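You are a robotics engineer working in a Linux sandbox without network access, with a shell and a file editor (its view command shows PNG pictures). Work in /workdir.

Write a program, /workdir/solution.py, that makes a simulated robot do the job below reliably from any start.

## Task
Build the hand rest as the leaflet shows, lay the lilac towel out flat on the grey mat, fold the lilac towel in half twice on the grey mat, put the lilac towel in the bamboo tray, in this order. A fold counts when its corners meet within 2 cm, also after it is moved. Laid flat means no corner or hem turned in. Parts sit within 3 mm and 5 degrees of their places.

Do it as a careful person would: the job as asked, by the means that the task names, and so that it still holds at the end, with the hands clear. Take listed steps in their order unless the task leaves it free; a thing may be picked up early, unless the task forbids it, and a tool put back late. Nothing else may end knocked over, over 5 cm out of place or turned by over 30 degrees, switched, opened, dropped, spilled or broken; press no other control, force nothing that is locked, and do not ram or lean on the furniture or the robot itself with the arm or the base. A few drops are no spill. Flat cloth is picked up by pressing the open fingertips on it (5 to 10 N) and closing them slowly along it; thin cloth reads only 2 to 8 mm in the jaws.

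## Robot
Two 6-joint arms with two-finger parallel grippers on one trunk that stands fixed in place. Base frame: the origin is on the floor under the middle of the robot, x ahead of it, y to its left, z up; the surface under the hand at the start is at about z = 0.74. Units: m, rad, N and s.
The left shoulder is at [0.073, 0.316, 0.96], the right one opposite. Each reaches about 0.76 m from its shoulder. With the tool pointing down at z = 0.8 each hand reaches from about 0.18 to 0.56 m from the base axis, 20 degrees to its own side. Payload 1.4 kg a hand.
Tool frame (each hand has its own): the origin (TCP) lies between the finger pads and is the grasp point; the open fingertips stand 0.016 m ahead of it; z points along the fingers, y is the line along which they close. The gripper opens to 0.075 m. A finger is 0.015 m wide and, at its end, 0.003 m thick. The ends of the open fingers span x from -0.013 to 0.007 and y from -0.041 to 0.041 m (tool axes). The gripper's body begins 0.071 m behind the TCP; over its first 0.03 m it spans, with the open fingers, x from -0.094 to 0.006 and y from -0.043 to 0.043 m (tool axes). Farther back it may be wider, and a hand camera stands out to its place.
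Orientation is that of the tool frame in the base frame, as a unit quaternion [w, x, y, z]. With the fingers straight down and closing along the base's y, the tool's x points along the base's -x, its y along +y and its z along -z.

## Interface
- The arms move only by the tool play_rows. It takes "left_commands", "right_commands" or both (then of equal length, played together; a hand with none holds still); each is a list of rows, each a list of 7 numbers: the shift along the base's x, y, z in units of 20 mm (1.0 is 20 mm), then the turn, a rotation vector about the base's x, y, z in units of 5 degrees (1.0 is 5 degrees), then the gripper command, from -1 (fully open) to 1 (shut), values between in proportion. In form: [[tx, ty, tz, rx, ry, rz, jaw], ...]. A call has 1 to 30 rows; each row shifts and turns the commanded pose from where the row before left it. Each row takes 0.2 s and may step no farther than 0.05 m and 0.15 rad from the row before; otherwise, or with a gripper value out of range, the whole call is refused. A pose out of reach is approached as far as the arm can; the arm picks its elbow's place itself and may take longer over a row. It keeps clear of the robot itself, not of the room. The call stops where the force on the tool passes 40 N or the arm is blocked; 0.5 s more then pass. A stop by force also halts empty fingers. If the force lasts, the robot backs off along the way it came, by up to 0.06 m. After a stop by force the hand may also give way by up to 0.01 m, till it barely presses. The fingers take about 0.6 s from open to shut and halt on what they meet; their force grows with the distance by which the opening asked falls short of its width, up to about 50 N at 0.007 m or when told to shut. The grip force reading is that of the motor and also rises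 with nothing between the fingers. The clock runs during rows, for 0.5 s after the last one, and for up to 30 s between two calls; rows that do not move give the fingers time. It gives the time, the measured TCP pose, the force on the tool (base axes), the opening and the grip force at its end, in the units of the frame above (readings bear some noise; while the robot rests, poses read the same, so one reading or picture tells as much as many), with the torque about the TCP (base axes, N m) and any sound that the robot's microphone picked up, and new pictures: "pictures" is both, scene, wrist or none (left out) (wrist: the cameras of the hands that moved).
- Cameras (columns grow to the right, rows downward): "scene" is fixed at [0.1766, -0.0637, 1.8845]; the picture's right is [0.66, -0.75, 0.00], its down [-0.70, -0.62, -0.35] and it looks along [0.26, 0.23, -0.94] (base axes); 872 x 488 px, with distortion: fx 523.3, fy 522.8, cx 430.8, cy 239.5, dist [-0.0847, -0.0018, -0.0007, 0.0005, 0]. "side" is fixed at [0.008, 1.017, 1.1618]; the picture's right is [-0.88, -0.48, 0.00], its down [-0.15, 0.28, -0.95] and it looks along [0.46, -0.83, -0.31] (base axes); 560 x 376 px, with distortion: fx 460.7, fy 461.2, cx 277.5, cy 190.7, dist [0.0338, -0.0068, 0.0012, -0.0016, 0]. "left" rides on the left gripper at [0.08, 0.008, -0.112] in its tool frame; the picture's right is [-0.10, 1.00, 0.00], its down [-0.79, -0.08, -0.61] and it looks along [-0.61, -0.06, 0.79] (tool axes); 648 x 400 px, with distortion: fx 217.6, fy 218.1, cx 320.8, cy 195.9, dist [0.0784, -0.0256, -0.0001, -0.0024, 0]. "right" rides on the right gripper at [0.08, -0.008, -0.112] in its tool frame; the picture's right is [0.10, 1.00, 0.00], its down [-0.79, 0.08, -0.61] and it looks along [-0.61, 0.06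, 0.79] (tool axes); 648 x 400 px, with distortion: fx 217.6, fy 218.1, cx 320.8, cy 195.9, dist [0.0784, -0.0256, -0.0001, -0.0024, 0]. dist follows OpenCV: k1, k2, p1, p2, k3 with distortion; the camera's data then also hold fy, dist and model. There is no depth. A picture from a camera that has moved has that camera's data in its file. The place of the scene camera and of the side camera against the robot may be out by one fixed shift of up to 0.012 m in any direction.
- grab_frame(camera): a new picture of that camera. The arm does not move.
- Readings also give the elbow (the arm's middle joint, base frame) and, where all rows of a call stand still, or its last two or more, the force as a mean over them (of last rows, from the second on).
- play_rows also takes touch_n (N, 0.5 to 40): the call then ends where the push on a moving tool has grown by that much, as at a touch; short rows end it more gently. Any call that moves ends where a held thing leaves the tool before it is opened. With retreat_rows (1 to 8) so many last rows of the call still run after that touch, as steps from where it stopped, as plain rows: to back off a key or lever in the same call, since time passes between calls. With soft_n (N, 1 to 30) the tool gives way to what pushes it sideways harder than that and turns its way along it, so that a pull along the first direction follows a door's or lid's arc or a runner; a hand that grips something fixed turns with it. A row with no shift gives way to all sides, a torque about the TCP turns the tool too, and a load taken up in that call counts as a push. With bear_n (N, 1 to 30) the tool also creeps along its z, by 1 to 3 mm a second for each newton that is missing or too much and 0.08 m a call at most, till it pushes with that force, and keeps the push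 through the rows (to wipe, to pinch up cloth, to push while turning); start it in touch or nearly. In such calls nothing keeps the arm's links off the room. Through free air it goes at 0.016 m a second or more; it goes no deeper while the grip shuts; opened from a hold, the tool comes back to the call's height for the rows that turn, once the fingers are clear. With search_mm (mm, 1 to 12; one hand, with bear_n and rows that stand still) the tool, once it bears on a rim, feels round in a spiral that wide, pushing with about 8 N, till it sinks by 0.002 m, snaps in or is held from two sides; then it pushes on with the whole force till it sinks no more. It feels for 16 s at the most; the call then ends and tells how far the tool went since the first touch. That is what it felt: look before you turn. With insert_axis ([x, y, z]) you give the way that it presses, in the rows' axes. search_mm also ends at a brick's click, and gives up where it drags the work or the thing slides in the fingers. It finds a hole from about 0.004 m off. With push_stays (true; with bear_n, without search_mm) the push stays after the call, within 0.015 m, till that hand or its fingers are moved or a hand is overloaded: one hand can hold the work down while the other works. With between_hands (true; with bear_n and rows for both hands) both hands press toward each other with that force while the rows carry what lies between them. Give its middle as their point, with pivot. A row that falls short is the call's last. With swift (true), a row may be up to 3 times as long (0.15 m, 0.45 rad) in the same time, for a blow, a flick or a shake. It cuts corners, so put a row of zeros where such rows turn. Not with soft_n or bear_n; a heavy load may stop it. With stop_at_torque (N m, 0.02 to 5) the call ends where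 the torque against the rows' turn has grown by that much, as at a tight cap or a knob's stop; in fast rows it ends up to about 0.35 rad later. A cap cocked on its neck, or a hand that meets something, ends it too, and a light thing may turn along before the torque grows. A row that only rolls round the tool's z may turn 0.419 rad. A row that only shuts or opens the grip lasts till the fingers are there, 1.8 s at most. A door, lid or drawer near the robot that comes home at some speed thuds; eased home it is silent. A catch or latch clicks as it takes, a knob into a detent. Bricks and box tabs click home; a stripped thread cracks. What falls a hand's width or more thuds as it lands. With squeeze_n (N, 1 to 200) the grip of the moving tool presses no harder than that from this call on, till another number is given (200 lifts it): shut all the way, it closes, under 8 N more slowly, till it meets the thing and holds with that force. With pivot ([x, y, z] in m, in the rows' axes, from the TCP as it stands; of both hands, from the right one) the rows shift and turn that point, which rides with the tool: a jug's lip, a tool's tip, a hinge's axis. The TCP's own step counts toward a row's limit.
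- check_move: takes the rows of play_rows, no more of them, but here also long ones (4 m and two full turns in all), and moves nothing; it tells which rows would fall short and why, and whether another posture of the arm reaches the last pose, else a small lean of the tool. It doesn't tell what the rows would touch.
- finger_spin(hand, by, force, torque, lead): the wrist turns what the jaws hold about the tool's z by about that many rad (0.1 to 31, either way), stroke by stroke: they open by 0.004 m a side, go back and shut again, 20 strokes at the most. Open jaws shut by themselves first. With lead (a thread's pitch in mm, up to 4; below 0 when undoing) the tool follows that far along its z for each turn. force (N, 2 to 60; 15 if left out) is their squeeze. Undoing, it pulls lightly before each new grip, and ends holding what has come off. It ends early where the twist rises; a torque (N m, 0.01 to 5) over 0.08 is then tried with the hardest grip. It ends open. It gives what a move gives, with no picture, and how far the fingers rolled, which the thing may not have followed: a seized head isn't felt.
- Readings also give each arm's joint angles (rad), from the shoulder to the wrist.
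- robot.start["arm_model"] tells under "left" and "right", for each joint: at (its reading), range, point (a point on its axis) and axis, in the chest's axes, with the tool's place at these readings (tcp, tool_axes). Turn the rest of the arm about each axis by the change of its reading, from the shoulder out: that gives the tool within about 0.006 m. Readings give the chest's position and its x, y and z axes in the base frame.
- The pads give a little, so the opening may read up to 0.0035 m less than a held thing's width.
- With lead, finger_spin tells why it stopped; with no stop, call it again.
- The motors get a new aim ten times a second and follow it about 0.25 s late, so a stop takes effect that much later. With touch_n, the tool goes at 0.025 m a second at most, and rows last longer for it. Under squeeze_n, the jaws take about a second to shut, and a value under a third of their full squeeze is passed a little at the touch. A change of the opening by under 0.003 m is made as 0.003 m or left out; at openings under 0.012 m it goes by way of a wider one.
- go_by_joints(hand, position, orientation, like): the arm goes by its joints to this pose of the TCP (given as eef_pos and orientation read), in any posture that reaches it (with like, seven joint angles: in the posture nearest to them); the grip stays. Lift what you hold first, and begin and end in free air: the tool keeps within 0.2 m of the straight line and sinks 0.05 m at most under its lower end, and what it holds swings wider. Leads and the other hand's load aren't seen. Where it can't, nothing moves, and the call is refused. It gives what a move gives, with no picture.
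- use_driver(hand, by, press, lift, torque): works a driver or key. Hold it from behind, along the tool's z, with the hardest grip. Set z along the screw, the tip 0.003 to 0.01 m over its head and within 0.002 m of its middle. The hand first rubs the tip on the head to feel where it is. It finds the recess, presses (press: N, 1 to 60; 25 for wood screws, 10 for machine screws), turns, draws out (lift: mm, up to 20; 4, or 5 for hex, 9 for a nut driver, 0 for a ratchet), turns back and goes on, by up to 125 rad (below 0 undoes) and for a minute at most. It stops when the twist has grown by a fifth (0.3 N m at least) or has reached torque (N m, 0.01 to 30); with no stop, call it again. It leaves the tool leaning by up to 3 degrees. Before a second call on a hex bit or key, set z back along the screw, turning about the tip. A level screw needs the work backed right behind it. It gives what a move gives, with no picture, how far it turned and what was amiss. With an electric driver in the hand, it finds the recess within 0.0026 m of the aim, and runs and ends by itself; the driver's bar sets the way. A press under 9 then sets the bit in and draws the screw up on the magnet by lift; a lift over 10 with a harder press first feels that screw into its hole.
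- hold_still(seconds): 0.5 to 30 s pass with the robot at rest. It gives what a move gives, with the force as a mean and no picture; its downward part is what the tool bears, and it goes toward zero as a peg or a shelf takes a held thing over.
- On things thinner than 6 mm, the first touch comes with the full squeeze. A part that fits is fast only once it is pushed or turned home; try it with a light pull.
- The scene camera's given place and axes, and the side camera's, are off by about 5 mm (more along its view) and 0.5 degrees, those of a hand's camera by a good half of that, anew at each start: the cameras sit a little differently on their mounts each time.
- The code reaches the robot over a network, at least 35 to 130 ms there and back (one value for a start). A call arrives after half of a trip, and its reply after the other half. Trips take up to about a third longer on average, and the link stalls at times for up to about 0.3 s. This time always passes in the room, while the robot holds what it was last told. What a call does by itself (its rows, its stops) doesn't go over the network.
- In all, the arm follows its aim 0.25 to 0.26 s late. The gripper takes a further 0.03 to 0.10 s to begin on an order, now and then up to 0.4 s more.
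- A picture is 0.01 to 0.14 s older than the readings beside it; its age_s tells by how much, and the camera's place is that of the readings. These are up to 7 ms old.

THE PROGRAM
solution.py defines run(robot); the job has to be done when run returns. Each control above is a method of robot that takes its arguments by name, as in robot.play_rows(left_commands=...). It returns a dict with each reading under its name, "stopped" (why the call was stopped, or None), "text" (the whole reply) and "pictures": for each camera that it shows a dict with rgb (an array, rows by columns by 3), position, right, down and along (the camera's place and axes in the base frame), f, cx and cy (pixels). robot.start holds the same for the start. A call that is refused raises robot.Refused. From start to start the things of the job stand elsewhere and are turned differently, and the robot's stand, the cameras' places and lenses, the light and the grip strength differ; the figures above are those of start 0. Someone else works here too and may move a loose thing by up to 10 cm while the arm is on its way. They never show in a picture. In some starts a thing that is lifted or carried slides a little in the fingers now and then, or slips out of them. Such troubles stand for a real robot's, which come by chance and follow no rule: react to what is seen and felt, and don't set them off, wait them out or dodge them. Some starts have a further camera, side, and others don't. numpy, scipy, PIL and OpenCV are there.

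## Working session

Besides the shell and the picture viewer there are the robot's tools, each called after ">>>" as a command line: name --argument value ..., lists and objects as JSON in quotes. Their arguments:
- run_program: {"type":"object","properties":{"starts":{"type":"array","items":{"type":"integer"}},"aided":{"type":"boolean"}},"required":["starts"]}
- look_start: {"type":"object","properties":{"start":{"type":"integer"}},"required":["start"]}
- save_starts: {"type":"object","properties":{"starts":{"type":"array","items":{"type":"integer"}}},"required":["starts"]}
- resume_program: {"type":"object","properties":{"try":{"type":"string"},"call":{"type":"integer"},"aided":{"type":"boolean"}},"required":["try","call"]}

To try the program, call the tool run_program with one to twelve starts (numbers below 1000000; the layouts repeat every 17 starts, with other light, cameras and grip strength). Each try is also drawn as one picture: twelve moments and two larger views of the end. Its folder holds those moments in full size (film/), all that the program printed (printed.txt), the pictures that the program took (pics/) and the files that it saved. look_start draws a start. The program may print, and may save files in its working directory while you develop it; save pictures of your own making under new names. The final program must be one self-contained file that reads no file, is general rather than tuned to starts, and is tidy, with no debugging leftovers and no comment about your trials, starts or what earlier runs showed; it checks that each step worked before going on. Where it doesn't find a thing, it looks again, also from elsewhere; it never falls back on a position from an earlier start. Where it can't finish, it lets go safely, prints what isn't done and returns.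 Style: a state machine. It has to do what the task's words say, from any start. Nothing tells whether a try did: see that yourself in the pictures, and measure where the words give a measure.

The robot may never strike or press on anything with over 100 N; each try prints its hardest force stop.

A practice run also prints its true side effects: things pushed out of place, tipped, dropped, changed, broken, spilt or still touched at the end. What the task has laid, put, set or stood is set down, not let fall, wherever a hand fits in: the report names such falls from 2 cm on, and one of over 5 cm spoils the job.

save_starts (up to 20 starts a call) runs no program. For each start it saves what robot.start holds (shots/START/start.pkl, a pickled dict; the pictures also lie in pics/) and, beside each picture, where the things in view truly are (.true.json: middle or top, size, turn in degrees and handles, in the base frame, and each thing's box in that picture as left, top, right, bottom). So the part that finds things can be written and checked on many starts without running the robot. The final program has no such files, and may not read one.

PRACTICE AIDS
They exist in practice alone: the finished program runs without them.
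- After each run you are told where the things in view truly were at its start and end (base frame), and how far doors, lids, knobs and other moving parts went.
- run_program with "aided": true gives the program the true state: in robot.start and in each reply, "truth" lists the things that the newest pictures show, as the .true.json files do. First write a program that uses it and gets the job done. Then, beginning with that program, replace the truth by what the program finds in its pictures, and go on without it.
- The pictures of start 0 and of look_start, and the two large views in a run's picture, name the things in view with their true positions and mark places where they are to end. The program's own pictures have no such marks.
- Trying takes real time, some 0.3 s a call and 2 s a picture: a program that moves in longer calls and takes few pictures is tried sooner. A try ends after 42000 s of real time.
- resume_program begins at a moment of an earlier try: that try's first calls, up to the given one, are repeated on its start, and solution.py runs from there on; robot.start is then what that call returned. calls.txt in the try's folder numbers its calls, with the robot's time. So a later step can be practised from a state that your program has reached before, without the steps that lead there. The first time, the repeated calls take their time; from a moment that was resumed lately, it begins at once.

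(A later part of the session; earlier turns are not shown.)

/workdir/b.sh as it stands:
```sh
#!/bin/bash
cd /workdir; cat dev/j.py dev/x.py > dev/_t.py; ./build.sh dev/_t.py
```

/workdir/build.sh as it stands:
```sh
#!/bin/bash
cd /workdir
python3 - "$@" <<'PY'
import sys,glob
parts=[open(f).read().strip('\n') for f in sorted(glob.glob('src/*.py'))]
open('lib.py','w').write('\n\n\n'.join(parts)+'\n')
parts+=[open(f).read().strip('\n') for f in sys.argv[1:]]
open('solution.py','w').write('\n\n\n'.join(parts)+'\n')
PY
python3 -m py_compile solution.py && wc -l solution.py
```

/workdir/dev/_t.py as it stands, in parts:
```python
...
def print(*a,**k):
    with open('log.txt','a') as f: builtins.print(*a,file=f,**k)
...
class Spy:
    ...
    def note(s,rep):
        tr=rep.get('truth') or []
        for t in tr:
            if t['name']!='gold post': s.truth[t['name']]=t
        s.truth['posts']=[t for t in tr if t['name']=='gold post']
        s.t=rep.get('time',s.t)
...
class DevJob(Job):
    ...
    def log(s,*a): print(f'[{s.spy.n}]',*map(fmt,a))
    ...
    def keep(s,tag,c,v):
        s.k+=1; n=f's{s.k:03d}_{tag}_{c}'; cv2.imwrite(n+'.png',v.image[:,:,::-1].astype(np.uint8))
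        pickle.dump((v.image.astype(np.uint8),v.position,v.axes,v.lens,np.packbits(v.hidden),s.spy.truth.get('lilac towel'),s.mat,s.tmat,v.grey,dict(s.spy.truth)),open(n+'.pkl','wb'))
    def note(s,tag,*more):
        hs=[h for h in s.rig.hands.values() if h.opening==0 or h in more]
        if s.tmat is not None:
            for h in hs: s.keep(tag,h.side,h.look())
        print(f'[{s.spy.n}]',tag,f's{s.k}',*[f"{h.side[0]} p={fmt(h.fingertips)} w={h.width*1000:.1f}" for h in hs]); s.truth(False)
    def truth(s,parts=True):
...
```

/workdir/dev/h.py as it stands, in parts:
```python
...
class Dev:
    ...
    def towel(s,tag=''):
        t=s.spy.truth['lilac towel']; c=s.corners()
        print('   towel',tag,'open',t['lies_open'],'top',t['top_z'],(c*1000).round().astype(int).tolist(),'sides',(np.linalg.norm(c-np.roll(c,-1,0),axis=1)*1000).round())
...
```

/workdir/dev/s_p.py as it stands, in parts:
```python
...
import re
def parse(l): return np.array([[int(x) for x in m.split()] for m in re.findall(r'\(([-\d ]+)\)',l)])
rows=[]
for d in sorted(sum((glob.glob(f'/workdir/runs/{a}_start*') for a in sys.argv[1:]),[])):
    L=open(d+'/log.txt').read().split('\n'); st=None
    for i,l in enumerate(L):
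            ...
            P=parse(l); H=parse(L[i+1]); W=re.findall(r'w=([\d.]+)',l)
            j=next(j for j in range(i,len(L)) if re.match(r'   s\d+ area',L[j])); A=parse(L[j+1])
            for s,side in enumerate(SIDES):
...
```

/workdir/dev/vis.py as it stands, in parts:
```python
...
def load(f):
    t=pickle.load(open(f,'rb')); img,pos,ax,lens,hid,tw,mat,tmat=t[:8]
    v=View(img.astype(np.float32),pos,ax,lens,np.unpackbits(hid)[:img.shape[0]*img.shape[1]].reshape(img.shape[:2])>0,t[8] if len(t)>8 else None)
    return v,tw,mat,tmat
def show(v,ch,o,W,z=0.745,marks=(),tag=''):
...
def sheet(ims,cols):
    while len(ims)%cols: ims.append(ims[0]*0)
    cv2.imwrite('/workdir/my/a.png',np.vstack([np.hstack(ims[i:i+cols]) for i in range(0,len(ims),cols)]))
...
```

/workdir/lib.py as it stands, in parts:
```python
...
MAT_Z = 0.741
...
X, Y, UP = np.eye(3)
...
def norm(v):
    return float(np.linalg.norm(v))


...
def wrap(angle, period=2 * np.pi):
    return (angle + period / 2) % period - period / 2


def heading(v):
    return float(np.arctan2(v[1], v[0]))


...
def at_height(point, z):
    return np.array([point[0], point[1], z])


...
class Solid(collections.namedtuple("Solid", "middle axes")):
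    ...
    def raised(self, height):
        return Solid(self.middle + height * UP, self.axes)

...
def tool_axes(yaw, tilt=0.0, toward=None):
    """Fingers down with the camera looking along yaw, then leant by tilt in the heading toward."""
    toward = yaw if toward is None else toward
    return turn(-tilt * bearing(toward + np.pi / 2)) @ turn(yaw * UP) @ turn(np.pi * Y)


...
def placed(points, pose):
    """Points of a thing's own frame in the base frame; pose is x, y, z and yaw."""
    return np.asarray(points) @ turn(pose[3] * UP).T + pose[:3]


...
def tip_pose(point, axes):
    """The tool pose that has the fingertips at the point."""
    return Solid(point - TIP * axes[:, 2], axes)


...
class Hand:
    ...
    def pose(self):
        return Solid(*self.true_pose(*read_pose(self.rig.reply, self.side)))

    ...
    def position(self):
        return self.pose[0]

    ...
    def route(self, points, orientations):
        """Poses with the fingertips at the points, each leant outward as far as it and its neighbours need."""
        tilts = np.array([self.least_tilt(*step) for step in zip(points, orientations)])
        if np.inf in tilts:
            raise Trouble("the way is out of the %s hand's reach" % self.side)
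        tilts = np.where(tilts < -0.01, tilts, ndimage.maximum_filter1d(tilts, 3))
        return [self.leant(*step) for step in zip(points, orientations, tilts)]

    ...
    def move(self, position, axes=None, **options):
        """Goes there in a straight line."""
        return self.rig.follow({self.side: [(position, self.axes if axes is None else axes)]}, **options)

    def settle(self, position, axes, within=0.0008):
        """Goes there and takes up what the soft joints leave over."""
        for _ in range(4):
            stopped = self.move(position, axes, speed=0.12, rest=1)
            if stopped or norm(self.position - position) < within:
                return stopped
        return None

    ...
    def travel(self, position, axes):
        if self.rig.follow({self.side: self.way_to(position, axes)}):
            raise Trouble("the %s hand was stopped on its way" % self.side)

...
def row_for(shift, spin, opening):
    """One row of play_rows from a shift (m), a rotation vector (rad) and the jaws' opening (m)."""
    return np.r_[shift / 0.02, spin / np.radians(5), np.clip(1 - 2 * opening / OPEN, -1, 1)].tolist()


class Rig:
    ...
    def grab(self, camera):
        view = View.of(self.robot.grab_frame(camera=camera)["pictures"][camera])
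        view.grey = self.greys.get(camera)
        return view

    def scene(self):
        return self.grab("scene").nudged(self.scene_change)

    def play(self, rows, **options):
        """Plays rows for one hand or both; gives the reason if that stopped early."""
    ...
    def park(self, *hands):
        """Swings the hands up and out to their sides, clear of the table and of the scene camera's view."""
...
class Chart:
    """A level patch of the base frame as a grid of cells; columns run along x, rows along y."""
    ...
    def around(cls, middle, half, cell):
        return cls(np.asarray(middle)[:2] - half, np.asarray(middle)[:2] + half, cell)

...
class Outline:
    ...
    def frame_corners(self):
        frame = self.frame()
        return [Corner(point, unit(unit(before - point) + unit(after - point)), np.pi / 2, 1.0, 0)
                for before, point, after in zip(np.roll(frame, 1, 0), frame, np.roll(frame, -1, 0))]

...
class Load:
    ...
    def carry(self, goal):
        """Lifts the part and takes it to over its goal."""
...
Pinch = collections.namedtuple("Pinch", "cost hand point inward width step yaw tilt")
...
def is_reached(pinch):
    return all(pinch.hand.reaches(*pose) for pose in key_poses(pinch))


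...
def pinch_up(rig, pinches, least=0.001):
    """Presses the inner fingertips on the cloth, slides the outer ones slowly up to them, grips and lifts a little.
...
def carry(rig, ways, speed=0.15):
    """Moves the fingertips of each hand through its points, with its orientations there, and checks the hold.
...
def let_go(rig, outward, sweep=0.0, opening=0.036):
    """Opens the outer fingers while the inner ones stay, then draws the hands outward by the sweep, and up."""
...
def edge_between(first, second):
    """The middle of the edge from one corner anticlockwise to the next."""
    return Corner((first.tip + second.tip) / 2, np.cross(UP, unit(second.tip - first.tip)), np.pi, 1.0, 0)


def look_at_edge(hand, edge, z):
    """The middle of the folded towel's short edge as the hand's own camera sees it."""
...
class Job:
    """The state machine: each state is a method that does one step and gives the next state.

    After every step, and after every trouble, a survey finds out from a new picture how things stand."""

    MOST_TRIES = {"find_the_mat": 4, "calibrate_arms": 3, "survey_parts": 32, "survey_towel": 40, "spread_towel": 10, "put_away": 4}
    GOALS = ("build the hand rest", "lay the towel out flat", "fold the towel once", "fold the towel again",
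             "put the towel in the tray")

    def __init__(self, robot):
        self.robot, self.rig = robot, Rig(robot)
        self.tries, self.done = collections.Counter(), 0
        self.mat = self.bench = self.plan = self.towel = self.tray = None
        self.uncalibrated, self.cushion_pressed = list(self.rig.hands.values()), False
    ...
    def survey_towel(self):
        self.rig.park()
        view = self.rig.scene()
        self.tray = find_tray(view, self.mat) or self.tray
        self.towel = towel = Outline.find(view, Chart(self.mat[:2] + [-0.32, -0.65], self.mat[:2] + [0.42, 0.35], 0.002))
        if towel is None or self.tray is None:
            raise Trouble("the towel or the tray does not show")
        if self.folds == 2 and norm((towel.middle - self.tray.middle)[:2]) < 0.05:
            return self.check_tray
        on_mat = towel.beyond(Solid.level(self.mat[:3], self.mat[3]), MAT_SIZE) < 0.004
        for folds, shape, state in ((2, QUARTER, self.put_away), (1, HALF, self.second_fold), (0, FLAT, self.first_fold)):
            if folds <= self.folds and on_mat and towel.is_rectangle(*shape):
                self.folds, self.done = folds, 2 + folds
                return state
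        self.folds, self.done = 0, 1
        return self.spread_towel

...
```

```bash
cd /workdir && cat > dev/s_h.py <<'E'
from vis import *
import re
# fold 2: corners relative to the near right one, before, held, after, in the tray
def parse(l): return np.array([[int(x) for x in m.split()] for m in re.findall(r'\(([-\d ]+)\)',l)])
for d in sorted(sum((glob.glob(f'/workdir/runs/{a}_start*') for a in sys.argv[1:]),[]),key=lambda d:(d.split('/')[-1][:3],int(d.split('start')[1]))):
    L=open(d+'/log.txt').read().split('\n'); st=None; order=None; last=None; out=''; act=None
    f=lambda v:'%3d%4d'%tuple(v[:2])
    for i,l in enumerate(L):
        if l.startswith('== '):
            st=l.split()[1]
            if st=='first_fold':
                c=last; m=c.mean(0); order=[int(np.argmax((c-m)[:,:2]@v)) for v in ([-1,1],[1,1],[1,-1],[-1,-1])]
            if st=='second_fold' and order:
                c=last[order]; out+=f"\n{d[-11:].replace('start','').strip('/'):7s}L{f(c[1]-c[0])} R{f(c[2]-c[3])}"
            if st in('first_fold','second_fold','put_away','spread_towel'): act=st; done=False
            if st=='spread_towel': order=None
        if l.startswith('     T open'):
            last=c=parse(l); tag=L[i-1].split()[1]
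            if order is None or done: continue
            c=c[order]; G=max(norm((a-b)[:2]) for a in c for b in c)
            S=lambda ks:' '.join(f(c[k]-c[3])+',' for k in ks)
            if act=='second_fold' and tag=='folded': out+=f" |h {S((1,0))} {L[i-1].split()[3]} {L[i-1].split()[-1]}"
            if act in('second_fold','put_away') and tag=='area': out+=f" |{act[0]} {S((2,1,0))} G{G:.0f}"; done=True
    print(out,end='')
E
python3 dev/s_h.py 047 048 052
```

```text
047_1  L -2  -4 R  7 -11 |h   5   5,  13  13, l w=4.0 |s   8 -13,   5   1,   7  10, G23 |p -11  -1, -22  11, -21  24, G32
047_2  L  2 -14 R  9  -8 |h  15 -12,   8  -3, l w=4.0 |s  10 -11,  15 -15,   8  -5, G21 |p  -3  -5, -13  -6, -20  10, G23
047_3  L -8 -15 R -1 -12 |h   1   8, -30 120, l w=3.0 |s   0  -8,   1   7, -29 120, G131
047_5  L -7  -9 R  0  -4 |h   7   6,  30  11, l w=4.1 |s   0  -5,   6   4,  20   4, G22 |p -11  -4, -10   8,  -6  18, G23
047_6  L  0 -11 R -4  -9 |h   3   3,  11  11, l w=4.0 |s  -4  -8,   1   1,   7   7, G19 |p -16   0, -18  15, -16  23, G28
047_8  L -5 -10 R -4  -8 |h   5  -5,  15   3, l w=4.1 |s  -4  -8,   4  -9,  11  -1, G17 |p  -6 -10,  -4 -12,  -8   1, G14
047_11 L -9 -12 R -7 -16 |h   3  -5,  17   1, l w=4.1 |s  -7 -14,   2  -7,  15  -3, G25 |p -14 -10, -11  -4,  -4   4, G17
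047_12 L -3 -16 R  4  -4 |h   3   6,  12  12, l w=4.2 |s   5  -5,   3  -3,  11   7, G13 |p   3  -6,  -5  -4,  -7  10, G19
047_14 L -7 -10 R  0  -2 |h   9   0,  20   8, l w=4.2 |s  -1  -5,   7  -3,  15   4, G18 |p  -4  -6, -10  -2,  -9  11, G18
048_0  L -1 -10 R  8  -7 |h  -3   8,   6  14, l w=4.2 |s   8  -8,  -4   6,   3  11, G20 |p  -7   7, -16  16, -15  22, G27
048_1  L 11  -8 R  1  -3 |h   7   5,   0  20, l w=4.0 |s   0   0,   2   0,  -6  19, G21 |p  -9   1,  -4 -12, -14   5, G20
048_2  L -3 -11 R -7  -4 |h  -4  14,   8  14, l w=4.3 |s  -7  -7,  -4   9,   3   7, G17 |p  -7 -11, -12   0, -10   3, G14
048_3  L-16  -7 R -4  -2 |h -14   8,   6  15, l w=4.0 |s  -7  -3, -13   4,   7  12, G22 |p -17  -3, -25   4, -15  19, G25
048_4  L-15 -12 R  3  -7 |h   1  -4,  24  19, l w=4.2 |s   3  -8,  -3  -7,  16   5, G22 |p  -3 -12, -11 -11,   1  -8, G16
048_6  L  2  -7 R -5  -7 |h  -5   2,  -5  16, l w=3.9 |s  -6  -8,  -6  -1,  -6  15, G23 |p -11  -6, -14  -3, -14  14, G20
048_7  L  0  -7 R -5  -3 |h  -5   8,   1  14, l w=4.2 |s  -3  -7,  -6   2,   0   9, G16 |p -45 -29, -48 -30, -50 -21, G57
048_9  L  0  -7 R  8   0 |h  -7  14,   1  18, l w=4.1 |s   7  -1,  -7  12,  -2  16, G19 |p  -3 -28, -17 -13, -17  -6, G28
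048_13 L  1  -7 R -7  -2 |h  -5   9,   1  15, l w=4.2 |s  -7  -4,  -6   4,  -1  11, G16 |p  -2 -16,  -5 -14,  -2 -10, G16
048_15 L  4  -9 R-18  -3 |h -13  10, -19  20, l w=4.3 |s -18  -3, -15   6, -20  22, G30 |p -18  -3, -15   6, -20  22, G30 |p -18  -3, -15   6, -20  22, G30 |p -18  -3, -15   6, -20  22, G30
048_16 L -5  -3 R-25   1 |h -23   5,  -7  15, l w=4.2 |s -24   2, -25   2, -10  16, G25 |p -34 -14, -40  -6, -34  14, G40
052_0  L-12  -9 R-18  -7 |h -19  -5,  -7   5, l w=4.2 |s -18  -7, -21 -10,  -9   0, G23 |p -22  -2, -32  -8, -20   3, G33
052_2  L  1  -7 R  2 -11 |h   4 -16,   9  -8, l w=5.0 |s   4  -8,   3 -22,   6 -12, G22 |p  -6  -5,  -8 -24, -10 -17, G25
052_4  L -5 -16 R  0 -13 |h  -2 -16,   8   1, l w=4.2 |s  -2 -16,  -4 -18,   6 -10, G18 |p -14 -20, -19 -21, -16 -13, G28
052_7  L  0 -16 R -3  -8 |h  -4  -9,   8  -1, l w=4.2 |s -11 -10,  -4 -10,   2  -3, G15
052_9  L  7  -6 R  6  -6 |h   2  -6,  -6   4, l w=4.1 |s   3  -6,   0 -11,  -7   3, G16 |p  -2 -13,  -8 -22, -15  -6, G23
052_10 L-18 -13 R -7  -5 |h  -4 -15,  15  -3, l w=4.2 |s  -7  -6,  -8 -18,  12 -11, G21 |p -42-177, -46-188, -50-171, G194
052_11 L -9 -14 R-12 -20 |h  -5 -27,   2 -15, l w=4.1 |s -13 -17,  -5 -33,   1 -19, G33 |p -96-129, -104-145, -99-127, G178
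052_12 L -6 -16 R-11 -12 |h -13 -11,  -3  -7, l w=4.2 |s -12 -10, -13 -18,  -5 -11, G22
052_16 L -2  -3 R  0  -9 |h   0  -8,   5   0, l w=4.2 |s   1 -12,  -1 -18,   2  -3, G18 |p  -7  -8, -13 -16, -13   1, G21
```

```bash
cd /workdir && python3 dev/s_t.py 052 330; grep -n -A3 "first_fold call" runs/052_start0/log.txt | head; cat src/10_geom.py | sed -n 1,75p
```

```text
0 t=432.0 k F p p p c @176:0.36 dragr @191:0.84 hang !(the way is out of the right hand's reach) @217:1.0 F1 @239:0.51g19 F2 @258:0.27g23 TRAY w8.8 @280:0.24g32 CHECK
2 t=442.7 k F p p p c @191:0.36 dragr @206:0.97 hang @231:1.0 F1 @255:0.5g11 F2 @274:0.28g22 TRAY w7.2 @297:0.23g25 CHECK
3 t=604.1 k C F !(the foot is not in the hand) F ! F p p p !(the foot is not where it was) p c @256:0.35 dragr !(a corner of the towel could not be pinched) @260:0.35 dragr @287:0.52 dragr @306:0.4 dragl @323:0.37 dragr @340:0.36 dragl @358:0.37 dragr @374:0.39 !(lay the towel out flat, fold the towel once,)
4 t=484.9 k F !(the foot is not where it was) F p p p c @186:0.34 dragr @201:0.8 dragr @219:0.62 hang !(the way is out of the right hand's reach) @244:0.71 hang ! @268:0.99 F1 @290:0.5g16 F2 @309:0.26g18 TRAY w9.0 @331:0.23g28 CHECK
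5 t=451.4 k F p p p c @186:0.35 dragr @201:0.51 !(a hand did not get over the towel) @207:0.51 dragl @222:0.37 dragr @239:0.4 dragr @256:0.4 dragr @273:0.46 dragr @290:0.46 !(lay the towel out flat, fold the towel once,)
7 t=685.5 k F p p p !(the post has turned in the fingers) c @272:0.32 dragr @287:0.97 hang @325:0.98 F1 @348:0.5g15 F2 @367:0.27 dragr !(the towel slipped out of the fingers) @383:0.27 dragr @410:0.39 dragr @440:0.41 dragr @456:0.35 dragl @473:0.43 !(lay the towel out flat, fold the towel once,)
9 t=423.8 k F p p p c @177:0.37 dragr @192:0.58 hang !(the way is out of the left hand's reach) @218:0.99 F1 @240:0.51g9 F2 @258:0.27g15 TRAY w11.1 @283:0.24g22 CHECK
10 t=465.0 k F F p p p c @206:0.32 dragr @221:0.51 hang !(the way is out of the left hand's reach) @248:1.0 F1 @270:0.51g22 F2 @288:0.27g21 TRAY w8.3 @313:0.26g11 CHECK
11 t=478.5 k k F p p p c @199:0.33 dragr @214:0.95 hang @252:0.99 F1 @275:0.52g23 F2 @294:0.29g33 TRAY w6.7 @316:0.25g17 CHECK
12 t=606.2 k F p p !(the post is not in the hand) p p c @200:0.36 dragr @215:0.93 hang @253:1.0 F1 @276:0.51g17 F2 @294:0.27 dragl @322:0.28 dragl @338:0.42 dragr @355:0.33 dragl @383:0.32 dragr @399:0.48 !(lay the towel out flat, fold the towel once,)
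15 t=557.5 k C F p p p c @226:0.3 dragr @241:0.97 !(a corner of the towel could not be pinched) @248:0.97 dragr @263:0.51 dragl @281:0.51 dragl @298:0.36 dragl @315:0.55 hang @365:0.95 !(lay the towel out flat, fold the towel once,)
16 t=461.4 k F p p !(the post is not in the hand) p p c @195:0.34 dragr @210:0.94 hang @235:0.96 F1 @272:0.5g8 F2 @291:0.27g18 TRAY w9.8 @314:0.25g20 CHECK
127:== first_fold call 218 t=321.8 real=634
128-[220] look left (251 223 745) (-1 -4 -0) 0.899
129-[221] look right (265 -72 745) (-2 -3 -0) 0.794
130-[223] look left (543 238 745) (-7 1 -0) 0.883
# ---------------------------------------------------------------------------------------------
# Geometry and kinematics
# ---------------------------------------------------------------------------------------------

def norm(v):
    return float(np.linalg.norm(v))


def unit(v):
    v = np.asarray(v, float)
    return v / np.maximum(np.linalg.norm(v, axis=-1, keepdims=True), 1e-12)


def wrap(angle, period=2 * np.pi):
    return (angle + period / 2) % period - period / 2


def heading(v):
    return float(np.arctan2(v[1], v[0]))


def bearing(angle):
    return np.array([np.cos(angle), np.sin(angle), 0.0])


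def at_height(point, z):
    return np.array([point[0], point[1], z])


def crossing(start, direction, other_start, other_direction):
    """Where two level lines meet."""
    return start + direction * np.cross(other_start - start, other_direction)[2] / np.cross(direction, other_direction)[2]


def turn(vector):
    """The rotation matrix of a rotation vector."""
    return cv2.Rodrigues(np.asarray(vector, float))[0]


def turn_between(start, end):
    """The rotation vector, in base axes, that takes one orientation to another."""
    return Rotation.from_matrix(end @ start.T).as_rotvec()


class Solid(collections.namedtuple("Solid", "middle axes")):
    """Where a rigid thing is: its middle, and its own axes as columns."""

    @classmethod
    def level(cls, middle, yaw=0.0):
        return cls(np.asarray(middle, float), turn(yaw * UP))

    @property
    def yaw(self):
        return heading(self.axes[:, 0])

    def points(self, own):
        return self.middle + np.asarray(own) @ self.axes.T

    def own(self, points):
        return (np.asarray(points) - self.middle) @ self.axes

    def carrying(self, other):
        """The place of something that is given in this thing's own frame."""
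        return Solid(self.points(other.middle), self.axes @ other.axes)

    def relative(self, other):
        """The place of something in this thing's own frame."""
        return Solid(self.own(other.middle), self.axes.T @ other.axes)

    def nudged(self, change):
        return Solid(self.middle + change[:3], turn(change[3:6]) @ self.axes)

    def raised(self, height):
        return Solid(self.middle + height * UP, self.axes)
```

```bash
cd /workdir && cat > dev/x.py <<'E'
DevJob.MOST_TRIES=dict(Job.MOST_TRIES,spread_towel=7,put_away=3,second_fold=3,first_fold=2,survey_parts=16)
def probe(s):
    rig=s.rig; s.survey_towel(); s.truth()
    nr,fr,fl,nl=[c.tip for c in s.towel.frame_corners()]
    def slide(h,p,d,z=None,bear=None):
        h.opening=0.0
        ax=h.route([at_height(p,MAT_Z+0.03)],[tool_axes(0.0)])[0].axes
        if h.position[2]>0.89: h.travel(*tip_pose(at_height(p,MAT_Z+0.06),ax))
        h.move(*tip_pose(at_height(p,MAT_Z+0.03),ax))
        if z is None: h.move(*tip_pose(at_height(p,MAT_Z-0.01),ax),touch_n=3)
        else: h.settle(*tip_pose(at_height(p,MAT_Z+z),ax))
        a=h.fingertips; s.log('down',a,np.array(rig.reply[h.side+'_force'])/1000)
        o=dict(bear_n=bear) if bear else {}
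        rig.play({h.side:[row_for(d/4,0*X,0.0)]*4},**o)
        s.log('slid',h.fingertips-a,np.array(rig.reply[h.side+'_force'])/1000)
        h.move(*h.pose.raised(0.04),speed=0.08)
        s.note('after')
    L,R=rig.left,rig.right
    slide(L,fl-0.035*X-0.04*Y,0.012*X)
    slide(R,fr-0.035*X+0.04*Y,0.012*X,z=0.008)
    slide(L,nl+0.04*X-0.04*Y,-0.012*X)
    slide(R,nr+0.04*X+0.04*Y,-0.012*X,z=0.008)
    slide(L,nl+0.04*X-0.04*Y,0.012*Y)
    slide(R,nr+0.04*X+0.04*Y,0.012*X)
    slide(L,nl+0.04*X-0.04*Y,0.012*X,bear=2)
    rig.park(); rig.scene(); s.truth()
DevJob.probe=probe
_i=DevJob.__init__
def init(s,robot): _i(s,robot); s.first='probe'
DevJob.__init__=init
E
./b.sh
```

```text
2398 solution.py
```

>>> resume_program --try "052_start0" --call 239 --aided true

```text
start 0: the program ran to its end; ended at 418 s after 50 calls; force stops 0; side effects: none; picture: runs/053_start0/film.png
truly, at the start (base frame, m): hand rest foot middle [0.501, 0.342, 0.75], turned -159.0 degrees; wrist cushion middle [0.499, 0.481, 0.76], turned -3.0 degrees; gold post middle [0.276, 0.423, 0.772], turned 84.0 degrees; gold post middle [0.305, 0.332, 0.772], turned -16.0 degrees; gold post middle [0.288, 0.472, 0.772], turned -135.0 degrees; lilac towel middle [0.339, -0.218, 0.76], its own corners [[0.403, -0.126, 0.743], [0.368, -0.259, 0.743], [0.385, -0.331, 0.743], [0.221, -0.157, 0.749]], 36% lying open; grey mat top [0.412, 0.1, 0.741], turned -90.0 degrees; tray top [0.577, -0.23, 0.745], turned -90.0 degrees; bamboo tray middle [0.577, -0.23, 0.752], turned -90.0 degrees
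truly, at the end (base frame, m): hand rest foot middle [0.377, 0.603, 0.749], turned -159.0 degrees; wrist cushion middle [0.377, 0.603, 0.821], turned 21.0 degrees; gold post middle [0.376, 0.603, 0.779], turned 98.0 degrees; gold post middle [0.311, 0.578, 0.779], turned 25.0 degrees; gold post middle [0.442, 0.627, 0.779], turned -131.0 degrees; lilac towel middle [0.324, 0.079, 0.748], its own corners [[0.265, -0.068, 0.745], [0.25, -0.073, 0.747], [0.249, 0.222, 0.751], [0.256, 0.223, 0.744]], 50% lying open; grey mat top [0.412, 0.1, 0.741], turned -90.0 degrees; tray top [0.577, -0.23, 0.745], turned -90.0 degrees
```

```bash
cd /workdir && cut -c1-150 runs/053_start0/log.txt
```

```text
resumed /workdir/my/state/0_351.8.pkl 351.8
== probe call 239 t=351.8 real=0
[242] tray 0.601 (576 -230) 0
[242] rectangle (146 300 155 302) 0.00695 0.0682
     T open 0.51 (261 -67 744) (243 -74 746) (241 213 752) (253 222 744) gaps [19, 280, 289, 287, 296, 15]
[245] down (359 192 748) (1 -0 3)
[246] slid (7 1 1) (-2 -0 1)
[248] after s2 l p=(372 192 785) w=0.0
     T open 0.5 (261 -67 744) (243 -74 746) (246 215 752) (253 222 744) gaps [19, 282, 289, 289, 296, 9]
[252] down (362 -27 749) (1 -1 2)
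[253] slid (6 -1 -0) (-3 -0 2)
[256] after s4 l p=(372 192 785) w=0.0 r p=(372 -26 785) w=0.0
     T open 0.5 (261 -67 744) (244 -75 746) (246 215 752) (253 222 744) gaps [18, 282, 289, 290, 297, 9]
[258] down (280 185 748) (1 -0 2)
[259] slid (-2 -1 -1) (4 1 4)
[262] after s6 l p=(268 187 787) w=0.0 r p=(372 -26 785) w=0.0
     T open 0.5 (261 -67 744) (244 -75 746) (242 215 753) (253 222 744) gaps [18, 282, 289, 290, 297, 13]
[265] down (290 -37 749) (-1 -1 3)
[266] slid (-3 0 -1) (5 -1 8)
[269] after s8 l p=(269 186 787) w=0.0 r p=(278 -38 786) w=0.0
     T open 0.5 (261 -67 745) (245 -75 746) (242 215 753) (253 222 744) gaps [17, 282, 289, 290, 297, 13]
[271] down (280 184 749) (0 -0 3)
[272] slid (1 7 -0) (1 -1 2)
[275] after s10 l p=(280 195 787) w=0.0 r p=(278 -38 786) w=0.0
     T open 0.5 (261 -67 745) (245 -74 747) (243 220 752) (253 222 744) gaps [17, 287, 289, 294, 296, 10]
[277] down (290 -37 749) (1 0 2)
[278] slid (9 -1 2) (-1 -0 1)
[281] after s12 l p=(280 195 787) w=0.0 r p=(301 -36 787) w=0.0
     T open 0.5 (263 -69 745) (248 -74 747) (243 220 752) (253 222 744) gaps [15, 289, 291, 294, 296, 10]
[283] down (281 185 749) (0 0 2)
[284] slid (6 1 -0) (-3 1 2)
[287] after s14 l p=(292 184 785) w=0.0 r p=(301 -36 787) w=0.0
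     T open 0.5 (263 -69 745) (248 -74 747) (246 221 751) (253 222 744) gaps [15, 290, 291, 295, 296, 7]
     T open 0.5 (263 -69 745) (248 -74 747) (246 221 751) (253 222 744) gaps [15, 290, 291, 295, 296, 7]
```

```bash
cd /workdir && ls runs/053_start0/*.png | head -30; cat > dev/t_a.py <<'E'
from vis import *
ims=[]
for f in sys.argv[2:]:
    v,tw,mat,tmat=load(f); c=placed(np.array(tw['own_corners'])-tmat[:3],mat)
    if 'scene' in f:
        ch=Chart.around(c.mean(0)+0.07*X,0.19,0.001)
    else:
        k=np.argmin(np.linalg.norm((c-v.position)[:,:2],axis=1)); ch=Chart.around(c[k],0.06,0.0005)
    ims.append(show(v,ch,None,400,0.748,c,os.path.basename(f)[:14]))
sheet(ims,int(sys.argv[1]))
E
python3 dev/t_a.py 3 runs/053_start0/s001*.pkl runs/053_start0/s0{05,06,13,14,15}*.pkl
```

```text
runs/053_start0/film.png
runs/053_start0/s001_probe_scene.png
runs/053_start0/s002_after_left.png
runs/053_start0/s003_after_left.png
runs/053_start0/s004_after_right.png
runs/053_start0/s005_after_left.png
runs/053_start0/s006_after_right.png
runs/053_start0/s007_after_left.png
runs/053_start0/s008_after_right.png
runs/053_start0/s009_after_left.png
runs/053_start0/s010_after_right.png
runs/053_start0/s011_after_left.png
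runs/053_start0/s012_after_right.png
runs/053_start0/s013_after_left.png
runs/053_start0/s014_after_right.png
runs/053_start0/s015_probe_scene.png
```

View /workdir/my/a.png

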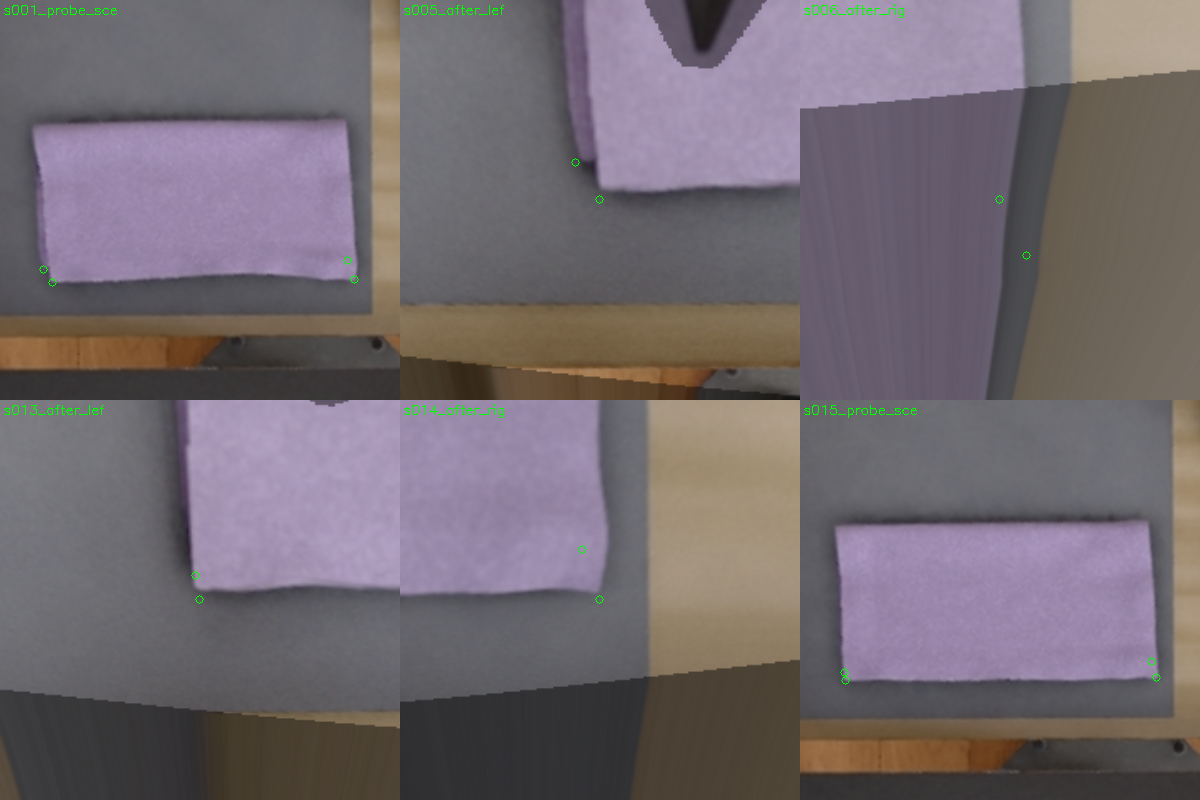

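```bash
cd /workdir && cat > dev/s_i.py <<'E'
from vis import *
import re
def parse(l): return np.array([[int(x) for x in m.split()] for m in re.findall(r'\(([-\d ]+)\)',l)])
f=lambda v:'%4d%4d'%tuple(v[:2])
for d in sorted(sum((glob.glob(f'/workdir/runs/{a}_start*') for a in sys.argv[1:]),[]),key=lambda d:(d.split('/')[-1][:3],int(d.split('start')[1]))):
    L=open(d+'/log.txt').read().split('\n'); st=None; order=None; E=[]
    for i,l in enumerate(L):
        if l.startswith('== '):
            st=l.split()[1]
            if st=='first_fold':
                c=last; m=c.mean(0); order=[int(np.argmax((c-m)[:,:2]@v)) for v in ([-1,1],[1,1],[1,-1],[-1,-1])]
            if st=='second_fold': c0=last[order]; E=[]
        if st=='second_fold' and '] edge ' in l: E.append(parse(l))
        if l.startswith('     T open'):
            last=parse(l); tag=L[i-1].split()[1]
            if st=='second_fold' and tag=='pinched': c1=last[order]; p1=parse(L[i-1])[0]
            if st=='second_fold' and tag=='folded':
                c=last[order]; p=parse(L[i-1])[0]
                a=next(parse(L[j+1]) for j in range(i,len(L)) if re.match(r'   s\d+ area',L[j]))[order]
                print(f"{d[-11:].replace('start','').strip('/'):7s} tgt-Br{f(E[0][0]-c0[3])} s{E[0][2][0]:4d} edge-Bl{f(E[1][0]-c0[0])} s{E[1][2][0]:4d} | pinched Tl-p{f(c1[1]-p1)} Bl-p{f(c1[0]-p1)} | p-tgt{f(p-E[0][0])} | held Tl-p{f(c[1]-p)} Bl-p{f(c[0]-p)} | end Tl-p{f(a[1]-p)} Bl-p{f(a[0]-p)} Br moved{f(a[3]-c0[3])}")
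E
python3 dev/s_i.py 047 048 052
```

```text
047_1   tgt-Br  77 -16 s  -9 edge-Bl  66   0 s -13 | pinched Tl-p -67  10 Bl-p -63  16 | p-tgt   0  29 | held Tl-p -72  -8 Bl-p -64   0 | end Tl-p -72 -12 Bl-p -70  -3 Br moved   0   0
047_2   tgt-Br  75  -9 s -91 edge-Bl  77   0 s -33 | pinched Tl-p -70  -1 Bl-p -73  17 | p-tgt   0  24 | held Tl-p -61 -28 Bl-p -68 -19 | end Tl-p -62 -31 Bl-p -69 -21 Br moved  -2  -1
047_3   tgt-Br  73 -12 s -64 edge-Bl  69   2 s -18 | pinched Tl-p -75   3 Bl-p -64  15 | p-tgt   0  25 | held Tl-p -72  -5 Bl-p-103 107 | end Tl-p -72  -6 Bl-p-102 107 Br moved   0   0
047_5   tgt-Br  78  -7 s -66 edge-Bl  72   2 s -13 | pinched Tl-p -71   3 Bl-p -59  14 | p-tgt  -2  26 | held Tl-p -69 -13 Bl-p -46  -8 | end Tl-p -70 -15 Bl-p -56 -15 Br moved   0   0
047_6   tgt-Br  76  -9 s -76 edge-Bl  74   3 s   9 | pinched Tl-p -73   8 Bl-p -69  16 | p-tgt  -2  27 | held Tl-p -71 -15 Bl-p -63  -7 | end Tl-p -73 -17 Bl-p -67 -11 Br moved   0   0
047_8   tgt-Br  73  -9 s -43 edge-Bl  72   2 s  13 | pinched Tl-p -76   4 Bl-p -69  13 | p-tgt   0  23 | held Tl-p -68 -20 Bl-p -58 -12 | end Tl-p -69 -24 Bl-p -62 -16 Br moved   0  -1
047_11  tgt-Br  71 -12 s-104 edge-Bl  68   2 s -34 | pinched Tl-p -74   1 Bl-p -60  13 | p-tgt  -2  24 | held Tl-p -66 -17 Bl-p -52 -11 | end Tl-p -67 -19 Bl-p -54 -15 Br moved   0   0
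047_12  tgt-Br  76  -6 s -16 edge-Bl  75   1 s   0 | pinched Tl-p -75   8 Bl-p -70  17 | p-tgt   0  24 | held Tl-p -73 -12 Bl-p -64  -6 | end Tl-p -73 -21 Bl-p -65 -11 Br moved   0   0
047_14  tgt-Br  77  -6 s -15 edge-Bl  71   4 s  21 | pinched Tl-p -77   7 Bl-p -69  15 | p-tgt   0  25 | held Tl-p -67 -19 Bl-p -56 -11 | end Tl-p -69 -22 Bl-p -61 -15 Br moved   1   0
048_0   tgt-Br  77 -10 s -32 edge-Bl  75   2 s -12 | pinched Tl-p -74  10 Bl-p -69  20 | p-tgt  -8  27 | held Tl-p -72  -9 Bl-p -63  -3 | end Tl-p -73 -11 Bl-p -66  -6 Br moved   0   0
048_1   tgt-Br  73  -5 s -25 edge-Bl  67   4 s -33 | pinched Tl-p -54   8 Bl-p -60  16 | p-tgt  -6  25 | held Tl-p -60 -15 Bl-p -67   0 | end Tl-p -65 -20 Bl-p -73  -1 Br moved   0   0
048_2   tgt-Br  72  -9 s   7 edge-Bl  76  -1 s -49 | pinched Tl-p -78   5 Bl-p -73  17 | p-tgt  -5  27 | held Tl-p -71  -4 Bl-p -59  -4 | end Tl-p -71  -9 Bl-p -64 -11 Br moved   0   0
048_3   tgt-Br  72  -7 s -62 edge-Bl  61   3 s  31 | pinched Tl-p -77  10 Bl-p -58  16 | p-tgt  -9  28 | held Tl-p -77 -14 Bl-p -57  -7 | end Tl-p -76 -18 Bl-p -56 -10 Br moved   0  -1
048_4   tgt-Br  74 -12 s  -8 edge-Bl  65   2 s -30 | pinched Tl-p -74   9 Bl-p -57  14 | p-tgt  -6  28 | held Tl-p -67 -20 Bl-p -44   3 | end Tl-p -71 -23 Bl-p -52 -11 Br moved   0   0
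048_6   tgt-Br  73 -12 s  13 edge-Bl  76   1 s   9 | pinched Tl-p -72   6 Bl-p -74  15 | p-tgt  -7  27 | held Tl-p -71 -13 Bl-p -71   1 | end Tl-p -72 -16 Bl-p -72   0 Br moved   0   0
048_7   tgt-Br  74  -8 s -36 edge-Bl  75   3 s   3 | pinched Tl-p -74   8 Bl-p -71  17 | p-tgt  -9  27 | held Tl-p -70 -11 Bl-p -64  -5 | end Tl-p -71 -17 Bl-p -65 -10 Br moved   0   0
048_9   tgt-Br  75  -7 s -72 edge-Bl  77   9 s  36 | pinched Tl-p -77   6 Bl-p -71  15 | p-tgt  -9  26 | held Tl-p -73  -5 Bl-p -65  -1 | end Tl-p -73  -8 Bl-p -68  -4 Br moved   0  -1
048_13  tgt-Br  74  -3 s -40 edge-Bl  78   1 s -21 | pinched Tl-p -75   7 Bl-p -73  17 | p-tgt  -8  25 | held Tl-p -71 -13 Bl-p -65  -7 | end Tl-p -72 -18 Bl-p -67 -11 Br moved   0   0
048_15  tgt-Br  64  -6 s -18 edge-Bl  76  -1 s -14 | pinched Tl-p -68  13 Bl-p -75  19 | p-tgt  -7  27 | held Tl-p -70 -11 Bl-p -76  -1 | end Tl-p -72 -15 Bl-p -77   1 Br moved   0   0
048_16  tgt-Br  60  -8 s -23 edge-Bl  64   1 s   0 | pinched Tl-p -69  20 Bl-p -57  20 | p-tgt  -8  25 | held Tl-p -75 -12 Bl-p -59  -2 | end Tl-p -77 -15 Bl-p -62  -1 Br moved   0   0
052_0   tgt-Br  60  -5 s -65 edge-Bl  64   4 s   4 | pinched Tl-p -74   4 Bl-p -61  12 | p-tgt  -8  14 | held Tl-p -71 -14 Bl-p -59  -4 | end Tl-p -73 -19 Bl-p -61  -9 Br moved   0   0
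052_2   tgt-Br  75 -13 s -56 edge-Bl  78  -1 s   7 | pinched Tl-p -72  10 Bl-p -71  21 | p-tgt  -7  14 | held Tl-p -65 -19 Bl-p -60 -11 | end Tl-p -66 -25 Bl-p -63 -15 Br moved  -1  -2
052_4   tgt-Br  77 -14 s -62 edge-Bl  73  -1 s -74 | pinched Tl-p -77   4 Bl-p -66  23 | p-tgt  -8  14 | held Tl-p -71 -16 Bl-p -61   1 | end Tl-p -73 -18 Bl-p -63 -10 Br moved   0   0
052_7   tgt-Br  68  -9 s -78 edge-Bl  71  -1 s -23 | pinched Tl-p -69   6 Bl-p -59  21 | p-tgt  -7  13 | held Tl-p -65 -13 Bl-p -53  -5 | end Tl-p -65 -14 Bl-p -59  -7 Br moved   0   0
052_9   tgt-Br  75  -7 s -77 edge-Bl  80   7 s  21 | pinched Tl-p -70   8 Bl-p -78  13 | p-tgt  -8  15 | held Tl-p -65 -14 Bl-p -73  -4 | end Tl-p -67 -19 Bl-p -74  -5 Br moved   0   0
052_10  tgt-Br  73  -8 s  -7 edge-Bl  62  -4 s -58 | pinched Tl-p -74  14 Bl-p -56  20 | p-tgt  -5  12 | held Tl-p -72 -19 Bl-p -53  -7 | end Tl-p -76 -22 Bl-p -56 -15 Br moved   0   0
052_11  tgt-Br  66 -15 s-115 edge-Bl  67   2 s -31 | pinched Tl-p -70   1 Bl-p -61  15 | p-tgt  -7  12 | held Tl-p -64 -24 Bl-p -57 -12 | end Tl-p -64 -30 Bl-p -58 -16 Br moved   0   0
052_12  tgt-Br  66 -10 s -97 edge-Bl  71   0 s -41 | pinched Tl-p -77   5 Bl-p -67  17 | p-tgt  -8  14 | held Tl-p -71 -15 Bl-p -61 -11 | end Tl-p -71 -22 Bl-p -63 -15 Br moved   0   0
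052_16  tgt-Br  84 -12 s -55 edge-Bl  73   2 s   3 | pinched Tl-p -71  14 Bl-p -69  15 | p-tgt  -9  15 | held Tl-p -75 -11 Bl-p -70  -3 | end Tl-p -76 -21 Bl-p -73  -6 Br moved   0   0
```

```bash
cd /workdir && cat > dev/x.py <<'E'
DevJob.MOST_TRIES=dict(Job.MOST_TRIES,spread_towel=7,put_away=3,second_fold=3,first_fold=2,survey_parts=16)
def spine_pinch(hand,edge,depth,step,tilt):
    point,width=at_height(edge.tip+depth*edge.inward,MAT_Z+step),depth+0.008+step/2
    return Pinch(0,hand,point,edge.inward,width,step,wrap(heading(edge.inward)+np.pi/2),tilt)
def cycle(s,depth,step,tilt,zr,force=None):
    rig=s.rig; h=rig.right; s.survey_towel(); s.log('par',depth,step,tilt,zr); s.truth()
    nr,fr,fl,nl=s.towel.frame_corners()
    edge=look_at_edge(h,edge_between(fl,nl),0.755)
    p=spine_pinch(h,edge,depth,step,tilt); s.log('reach',is_reached(p))
    pinch_up(rig,[p])
    if not h.holds: return
    a=at_height(h.fingertips,MAT_Z); ax=tool_axes(p.yaw,p.tilt); u=edge.inward
    up=[a+u*y+z*UP for y,z in ((0.01,0.05),(0.04,0.1),(0.08,0.15),(0.12,0.2))]
    carry(rig,{h:(up,[ax]*4)},speed=0.12); rig.scene(); s.note('over')
    dn=[a+u*y+z*UP for y,z in ((0.14,0.16),(0.11,0.125),(0.07,0.085),(0.03,0.05),(0.0,zr))]
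    carry(rig,{h:(dn,[ax]*5)},speed=0.1); s.note('down')
    let_go(rig,{h:-u},opening=0.05)
def probe(s):
    for a in ((0.03,0.008,0.3,0.02),(0.036,0.008,0.5,0.02),(0.042,0.01,0.5,0.03),(0.03,0.008,0.6,0.015)):
        cycle(s,*a)
    s.survey_towel(); s.truth()
DevJob.probe=probe
_i=DevJob.__init__
def init(s,robot): _i(s,robot); s.first='probe'
DevJob.__init__=init
E
./b.sh
```

```text
2393 solution.py
```

>>> resume_program --try "052_start2" --call 274 --aided true

```text
start 2: the program ran to its end; ended at 524 s after 83 calls; force stops 0; side effects: none; picture: runs/054_start2/film.png
truly, at the start (base frame, m): hand rest foot middle [0.381, 0.238, 0.749], turned 84.0 degrees; wrist cushion middle [0.63, 0.198, 0.76], turned 3.0 degrees; gold post middle [0.485, 0.31, 0.772], turned -2.0 degrees; gold post middle [0.636, 0.278, 0.772], turned -178.0 degrees; gold post middle [0.346, 0.414, 0.772], turned -141.0 degrees; lilac towel middle [0.43, -0.365, 0.759], its own corners [[0.523, -0.297, 0.743], [0.468, -0.412, 0.743], [0.462, -0.482, 0.745], [0.324, -0.272, 0.749]], 36% lying open; grey mat top [0.512, -0.05, 0.741], turned -90.0 degrees; tray top [0.677, -0.38, 0.745], turned -90.0 degrees
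truly, at the end (base frame, m): hand rest foot middle [0.397, 0.347, 0.749], turned 54.0 degrees; wrist cushion middle [0.399, 0.346, 0.821], turned 54.0 degrees; gold post middle [0.439, 0.403, 0.779], turned 11.0 degrees; gold post middle [0.397, 0.347, 0.779], turned -168.0 degrees; gold post middle [0.356, 0.29, 0.779], turned -165.0 degrees; lilac towel middle [0.435, -0.118, 0.756], its own corners [[0.347, -0.105, 0.744], [0.342, -0.155, 0.746], [0.353, -0.181, 0.744], [0.367, -0.178, 0.754]], 27% lying open; grey mat top [0.512, -0.05, 0.741], turned -90.0 degrees; tray top [0.677, -0.38, 0.745], turned -90.0 degrees
```

```bash
cd /workdir && grep -v "tray 0\|rectangle\|\] off\|\] bear" runs/054_start2/log.txt | cut -c1-130
```

```text
resumed /workdir/my/state/2_393.5.pkl 393.5
== probe call 274 t=393.5 real=0
[277] par 0.03 0.008 0.3 0.02
     T open 0.28 (348 -174 744) (352 -182 750) (351 -196 751) (354 -186 761) gaps [8, 22, 13, 14, 4, 10]
[279] edge right (426 -41 745) (0 0 0) (-28 -1000 0)
[279] reach True
[281] touch (426 -51 752)
[284] shut (434 -64 751)
[286] pinched s2 r p=(430 -67 760) w=6.8
     T open 0.24 (348 -174 744) (351 -181 750) (351 -191 754) (350 -174 763) gaps [7, 17, 1, 10, 7, 17]
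[290] over s4 r p=(428 -188 941) w=6.5
     T open 0.11 (348 -158 810) (342 -181 813) (353 -197 805) (359 -215 827) gaps [23, 39, 58, 19, 38, 18]
[293] down s5 r p=(432 -69 762) w=6.5
     T open 0.24 (349 -149 744) (344 -170 747) (355 -192 744) (363 -191 754) gaps [21, 43, 44, 24, 28, 8]
[297] par 0.036 0.008 0.5 0.02
     T open 0.27 (349 -150 744) (344 -170 747) (355 -193 744) (360 -188 755) gaps [20, 43, 39, 25, 24, 7]
[299] edge right (444 -48 745) (6 -0 0) (-219 -976 0)
[299] reach True
[301] touch (441 -60 753)
[304] shut (441 -74 751)
[306] pinched s7 r p=(440 -78 762) w=8.3
     T open 0.26 (348 -150 744) (344 -171 747) (355 -193 744) (359 -186 755) gaps [21, 43, 37, 24, 21, 8]
[310] over s9 r p=(415 -195 940) w=7.6
     T open 0.12 (338 -149 827) (335 -177 813) (344 -205 802) (344 -216 820) gaps [28, 56, 67, 29, 40, 11]
[313] down s10 r p=(441 -80 761) w=7.6
     T open 0.26 (339 -129 744) (335 -170 745) (345 -195 744) (348 -186 754) gaps [41, 66, 57, 26, 20, 9]
[317] par 0.042 0.01 0.5 0.03
     T open 0.26 (338 -129 744) (334 -170 745) (345 -195 744) (348 -186 754) gaps [41, 66, 57, 27, 21, 9]
[319] edge right (440 -58 745) (4 2 0) (-348 -937 0)
[319] reach False
[321] touch (434 -73 753)
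   !! 323 ['right hand out of reach, approached as far as the arm can: row 10 (row 10: joint 4 at its end (1 is at the shoulder); 
   !stop 323 stopped in row 10 (right hand): the held thing left the tool; the commanded pose is now the measured one
[324] shut (440 -91 752)
[326] pinched s12 r p=(443 -86 760) w=9.0
     T open 0.26 (338 -130 744) (337 -169 745) (348 -188 744) (353 -172 757) gaps [39, 58, 44, 21, 16, 16]
[330] over s14 r p=(401 -200 941) w=8.6
     T open 0.11 (335 -141 837) (330 -184 820) (344 -211 810) (353 -217 825) gaps [43, 70, 78, 30, 40, 10]
[333] down s15 r p=(443 -87 772) w=8.6
     T open 0.25 (338 -119 744) (336 -160 744) (349 -186 744) (361 -181 755) gaps [41, 67, 66, 29, 32, 13]
[337] par 0.03 0.008 0.6 0.015
     T open 0.28 (338 -119 744) (337 -158 744) (350 -184 744) (361 -180 756) gaps 
[339] edge right (458 -52 745) (5 -0 0) (-406 -914 0)
[339] reach False
[341] touch (454 -62 754)
[344] shut (459 -74 749)
[346] pinched s17 r p=(461 -73 755) w=7.9
     T open 0.28 (338 -118 744) (339 -152 747) (353 -176 745) (366 -168 759) gaps 
[350] over s19 r p=(412 -183 940) w=7.6
     T open 0.12 (344 -128 824) (344 -162 810) (357 -185 801) (368 -197 814) gaps 
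[353] down s20 r p=(461 -78 759) w=7.6
     T open 0.25 (353 -105 744) (348 -156 746) (360 -184 744) (374 -183 755) gaps 
     T open 0.27 (353 -106 744) (348 -156 746) (359 -182 744) (373 -179 754) gaps 
```

```bash
cd /workdir && python3 - <<'E'
import re
s=open('dev/x.py').read()
s=s.replace("((0.01,0.05),(0.04,0.1),(0.08,0.15),(0.12,0.2))","((0.01,0.05),(0.05,0.1),(0.12,0.16),(0.19,0.2))")
s=s.replace("((0.14,0.16),(0.11,0.125),(0.07,0.085),(0.03,0.05),(0.0,zr))","((0.21,0.16),(0.17,0.12),(0.11,0.07),(0.05,zr+0.01),(0.0,zr))")
s=s.replace("((0.03,0.008,0.3,0.02),(0.036,0.008,0.5,0.02),(0.042,0.01,0.5,0.03),(0.03,0.008,0.6,0.015))","((0.03,0.008,0.3,0.02),(0.036,0.008,0.3,0.02),(0.042,0.01,0.3,0.03),(0.036,0.008,0.3,0.03))")
s=s.replace("s.note('down')\n","s.note('down'); s.keep('down','side',rig.grab('side')) if 'side' in s.spy.start['pictures'] else 0\n")
open('dev/x.py','w').write(s)
E
./b.sh
```

```text
2393 solution.py
```

>>> resume_program --try "052_start2" --call 274 --aided true

```text
start 2: the program ran to its end; ended at 525 s after 83 calls; force stops 0; side effects: none; picture: runs/055_start2/film.png
truly, at the start (base frame, m): hand rest foot middle [0.381, 0.238, 0.749], turned 84.0 degrees; wrist cushion middle [0.63, 0.198, 0.76], turned 3.0 degrees; gold post middle [0.485, 0.31, 0.772], turned -2.0 degrees; gold post middle [0.636, 0.278, 0.772], turned -178.0 degrees; gold post middle [0.346, 0.414, 0.772], turned -141.0 degrees; lilac towel middle [0.43, -0.365, 0.759], its own corners [[0.523, -0.297, 0.743], [0.468, -0.412, 0.743], [0.462, -0.482, 0.745], [0.324, -0.272, 0.749]], 36% lying open; grey mat top [0.512, -0.05, 0.741], turned -90.0 degrees; tray top [0.677, -0.38, 0.745], turned -90.0 degrees
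truly, at the end (base frame, m): hand rest foot middle [0.397, 0.347, 0.749], turned 54.0 degrees; wrist cushion middle [0.399, 0.346, 0.821], turned 54.0 degrees; gold post middle [0.439, 0.403, 0.779], turned 11.0 degrees; gold post middle [0.397, 0.347, 0.779], turned -168.0 degrees; gold post middle [0.356, 0.29, 0.779], turned -165.0 degrees; lilac towel middle [0.421, -0.144, 0.754], its own corners [[0.332, -0.189, 0.744], [0.328, -0.191, 0.752], [0.344, -0.21, 0.752], [0.352, -0.194, 0.762]], 28% lying open; grey mat top [0.512, -0.05, 0.741], turned -90.0 degrees; tray top [0.677, -0.38, 0.745], turned -90.0 degrees
```

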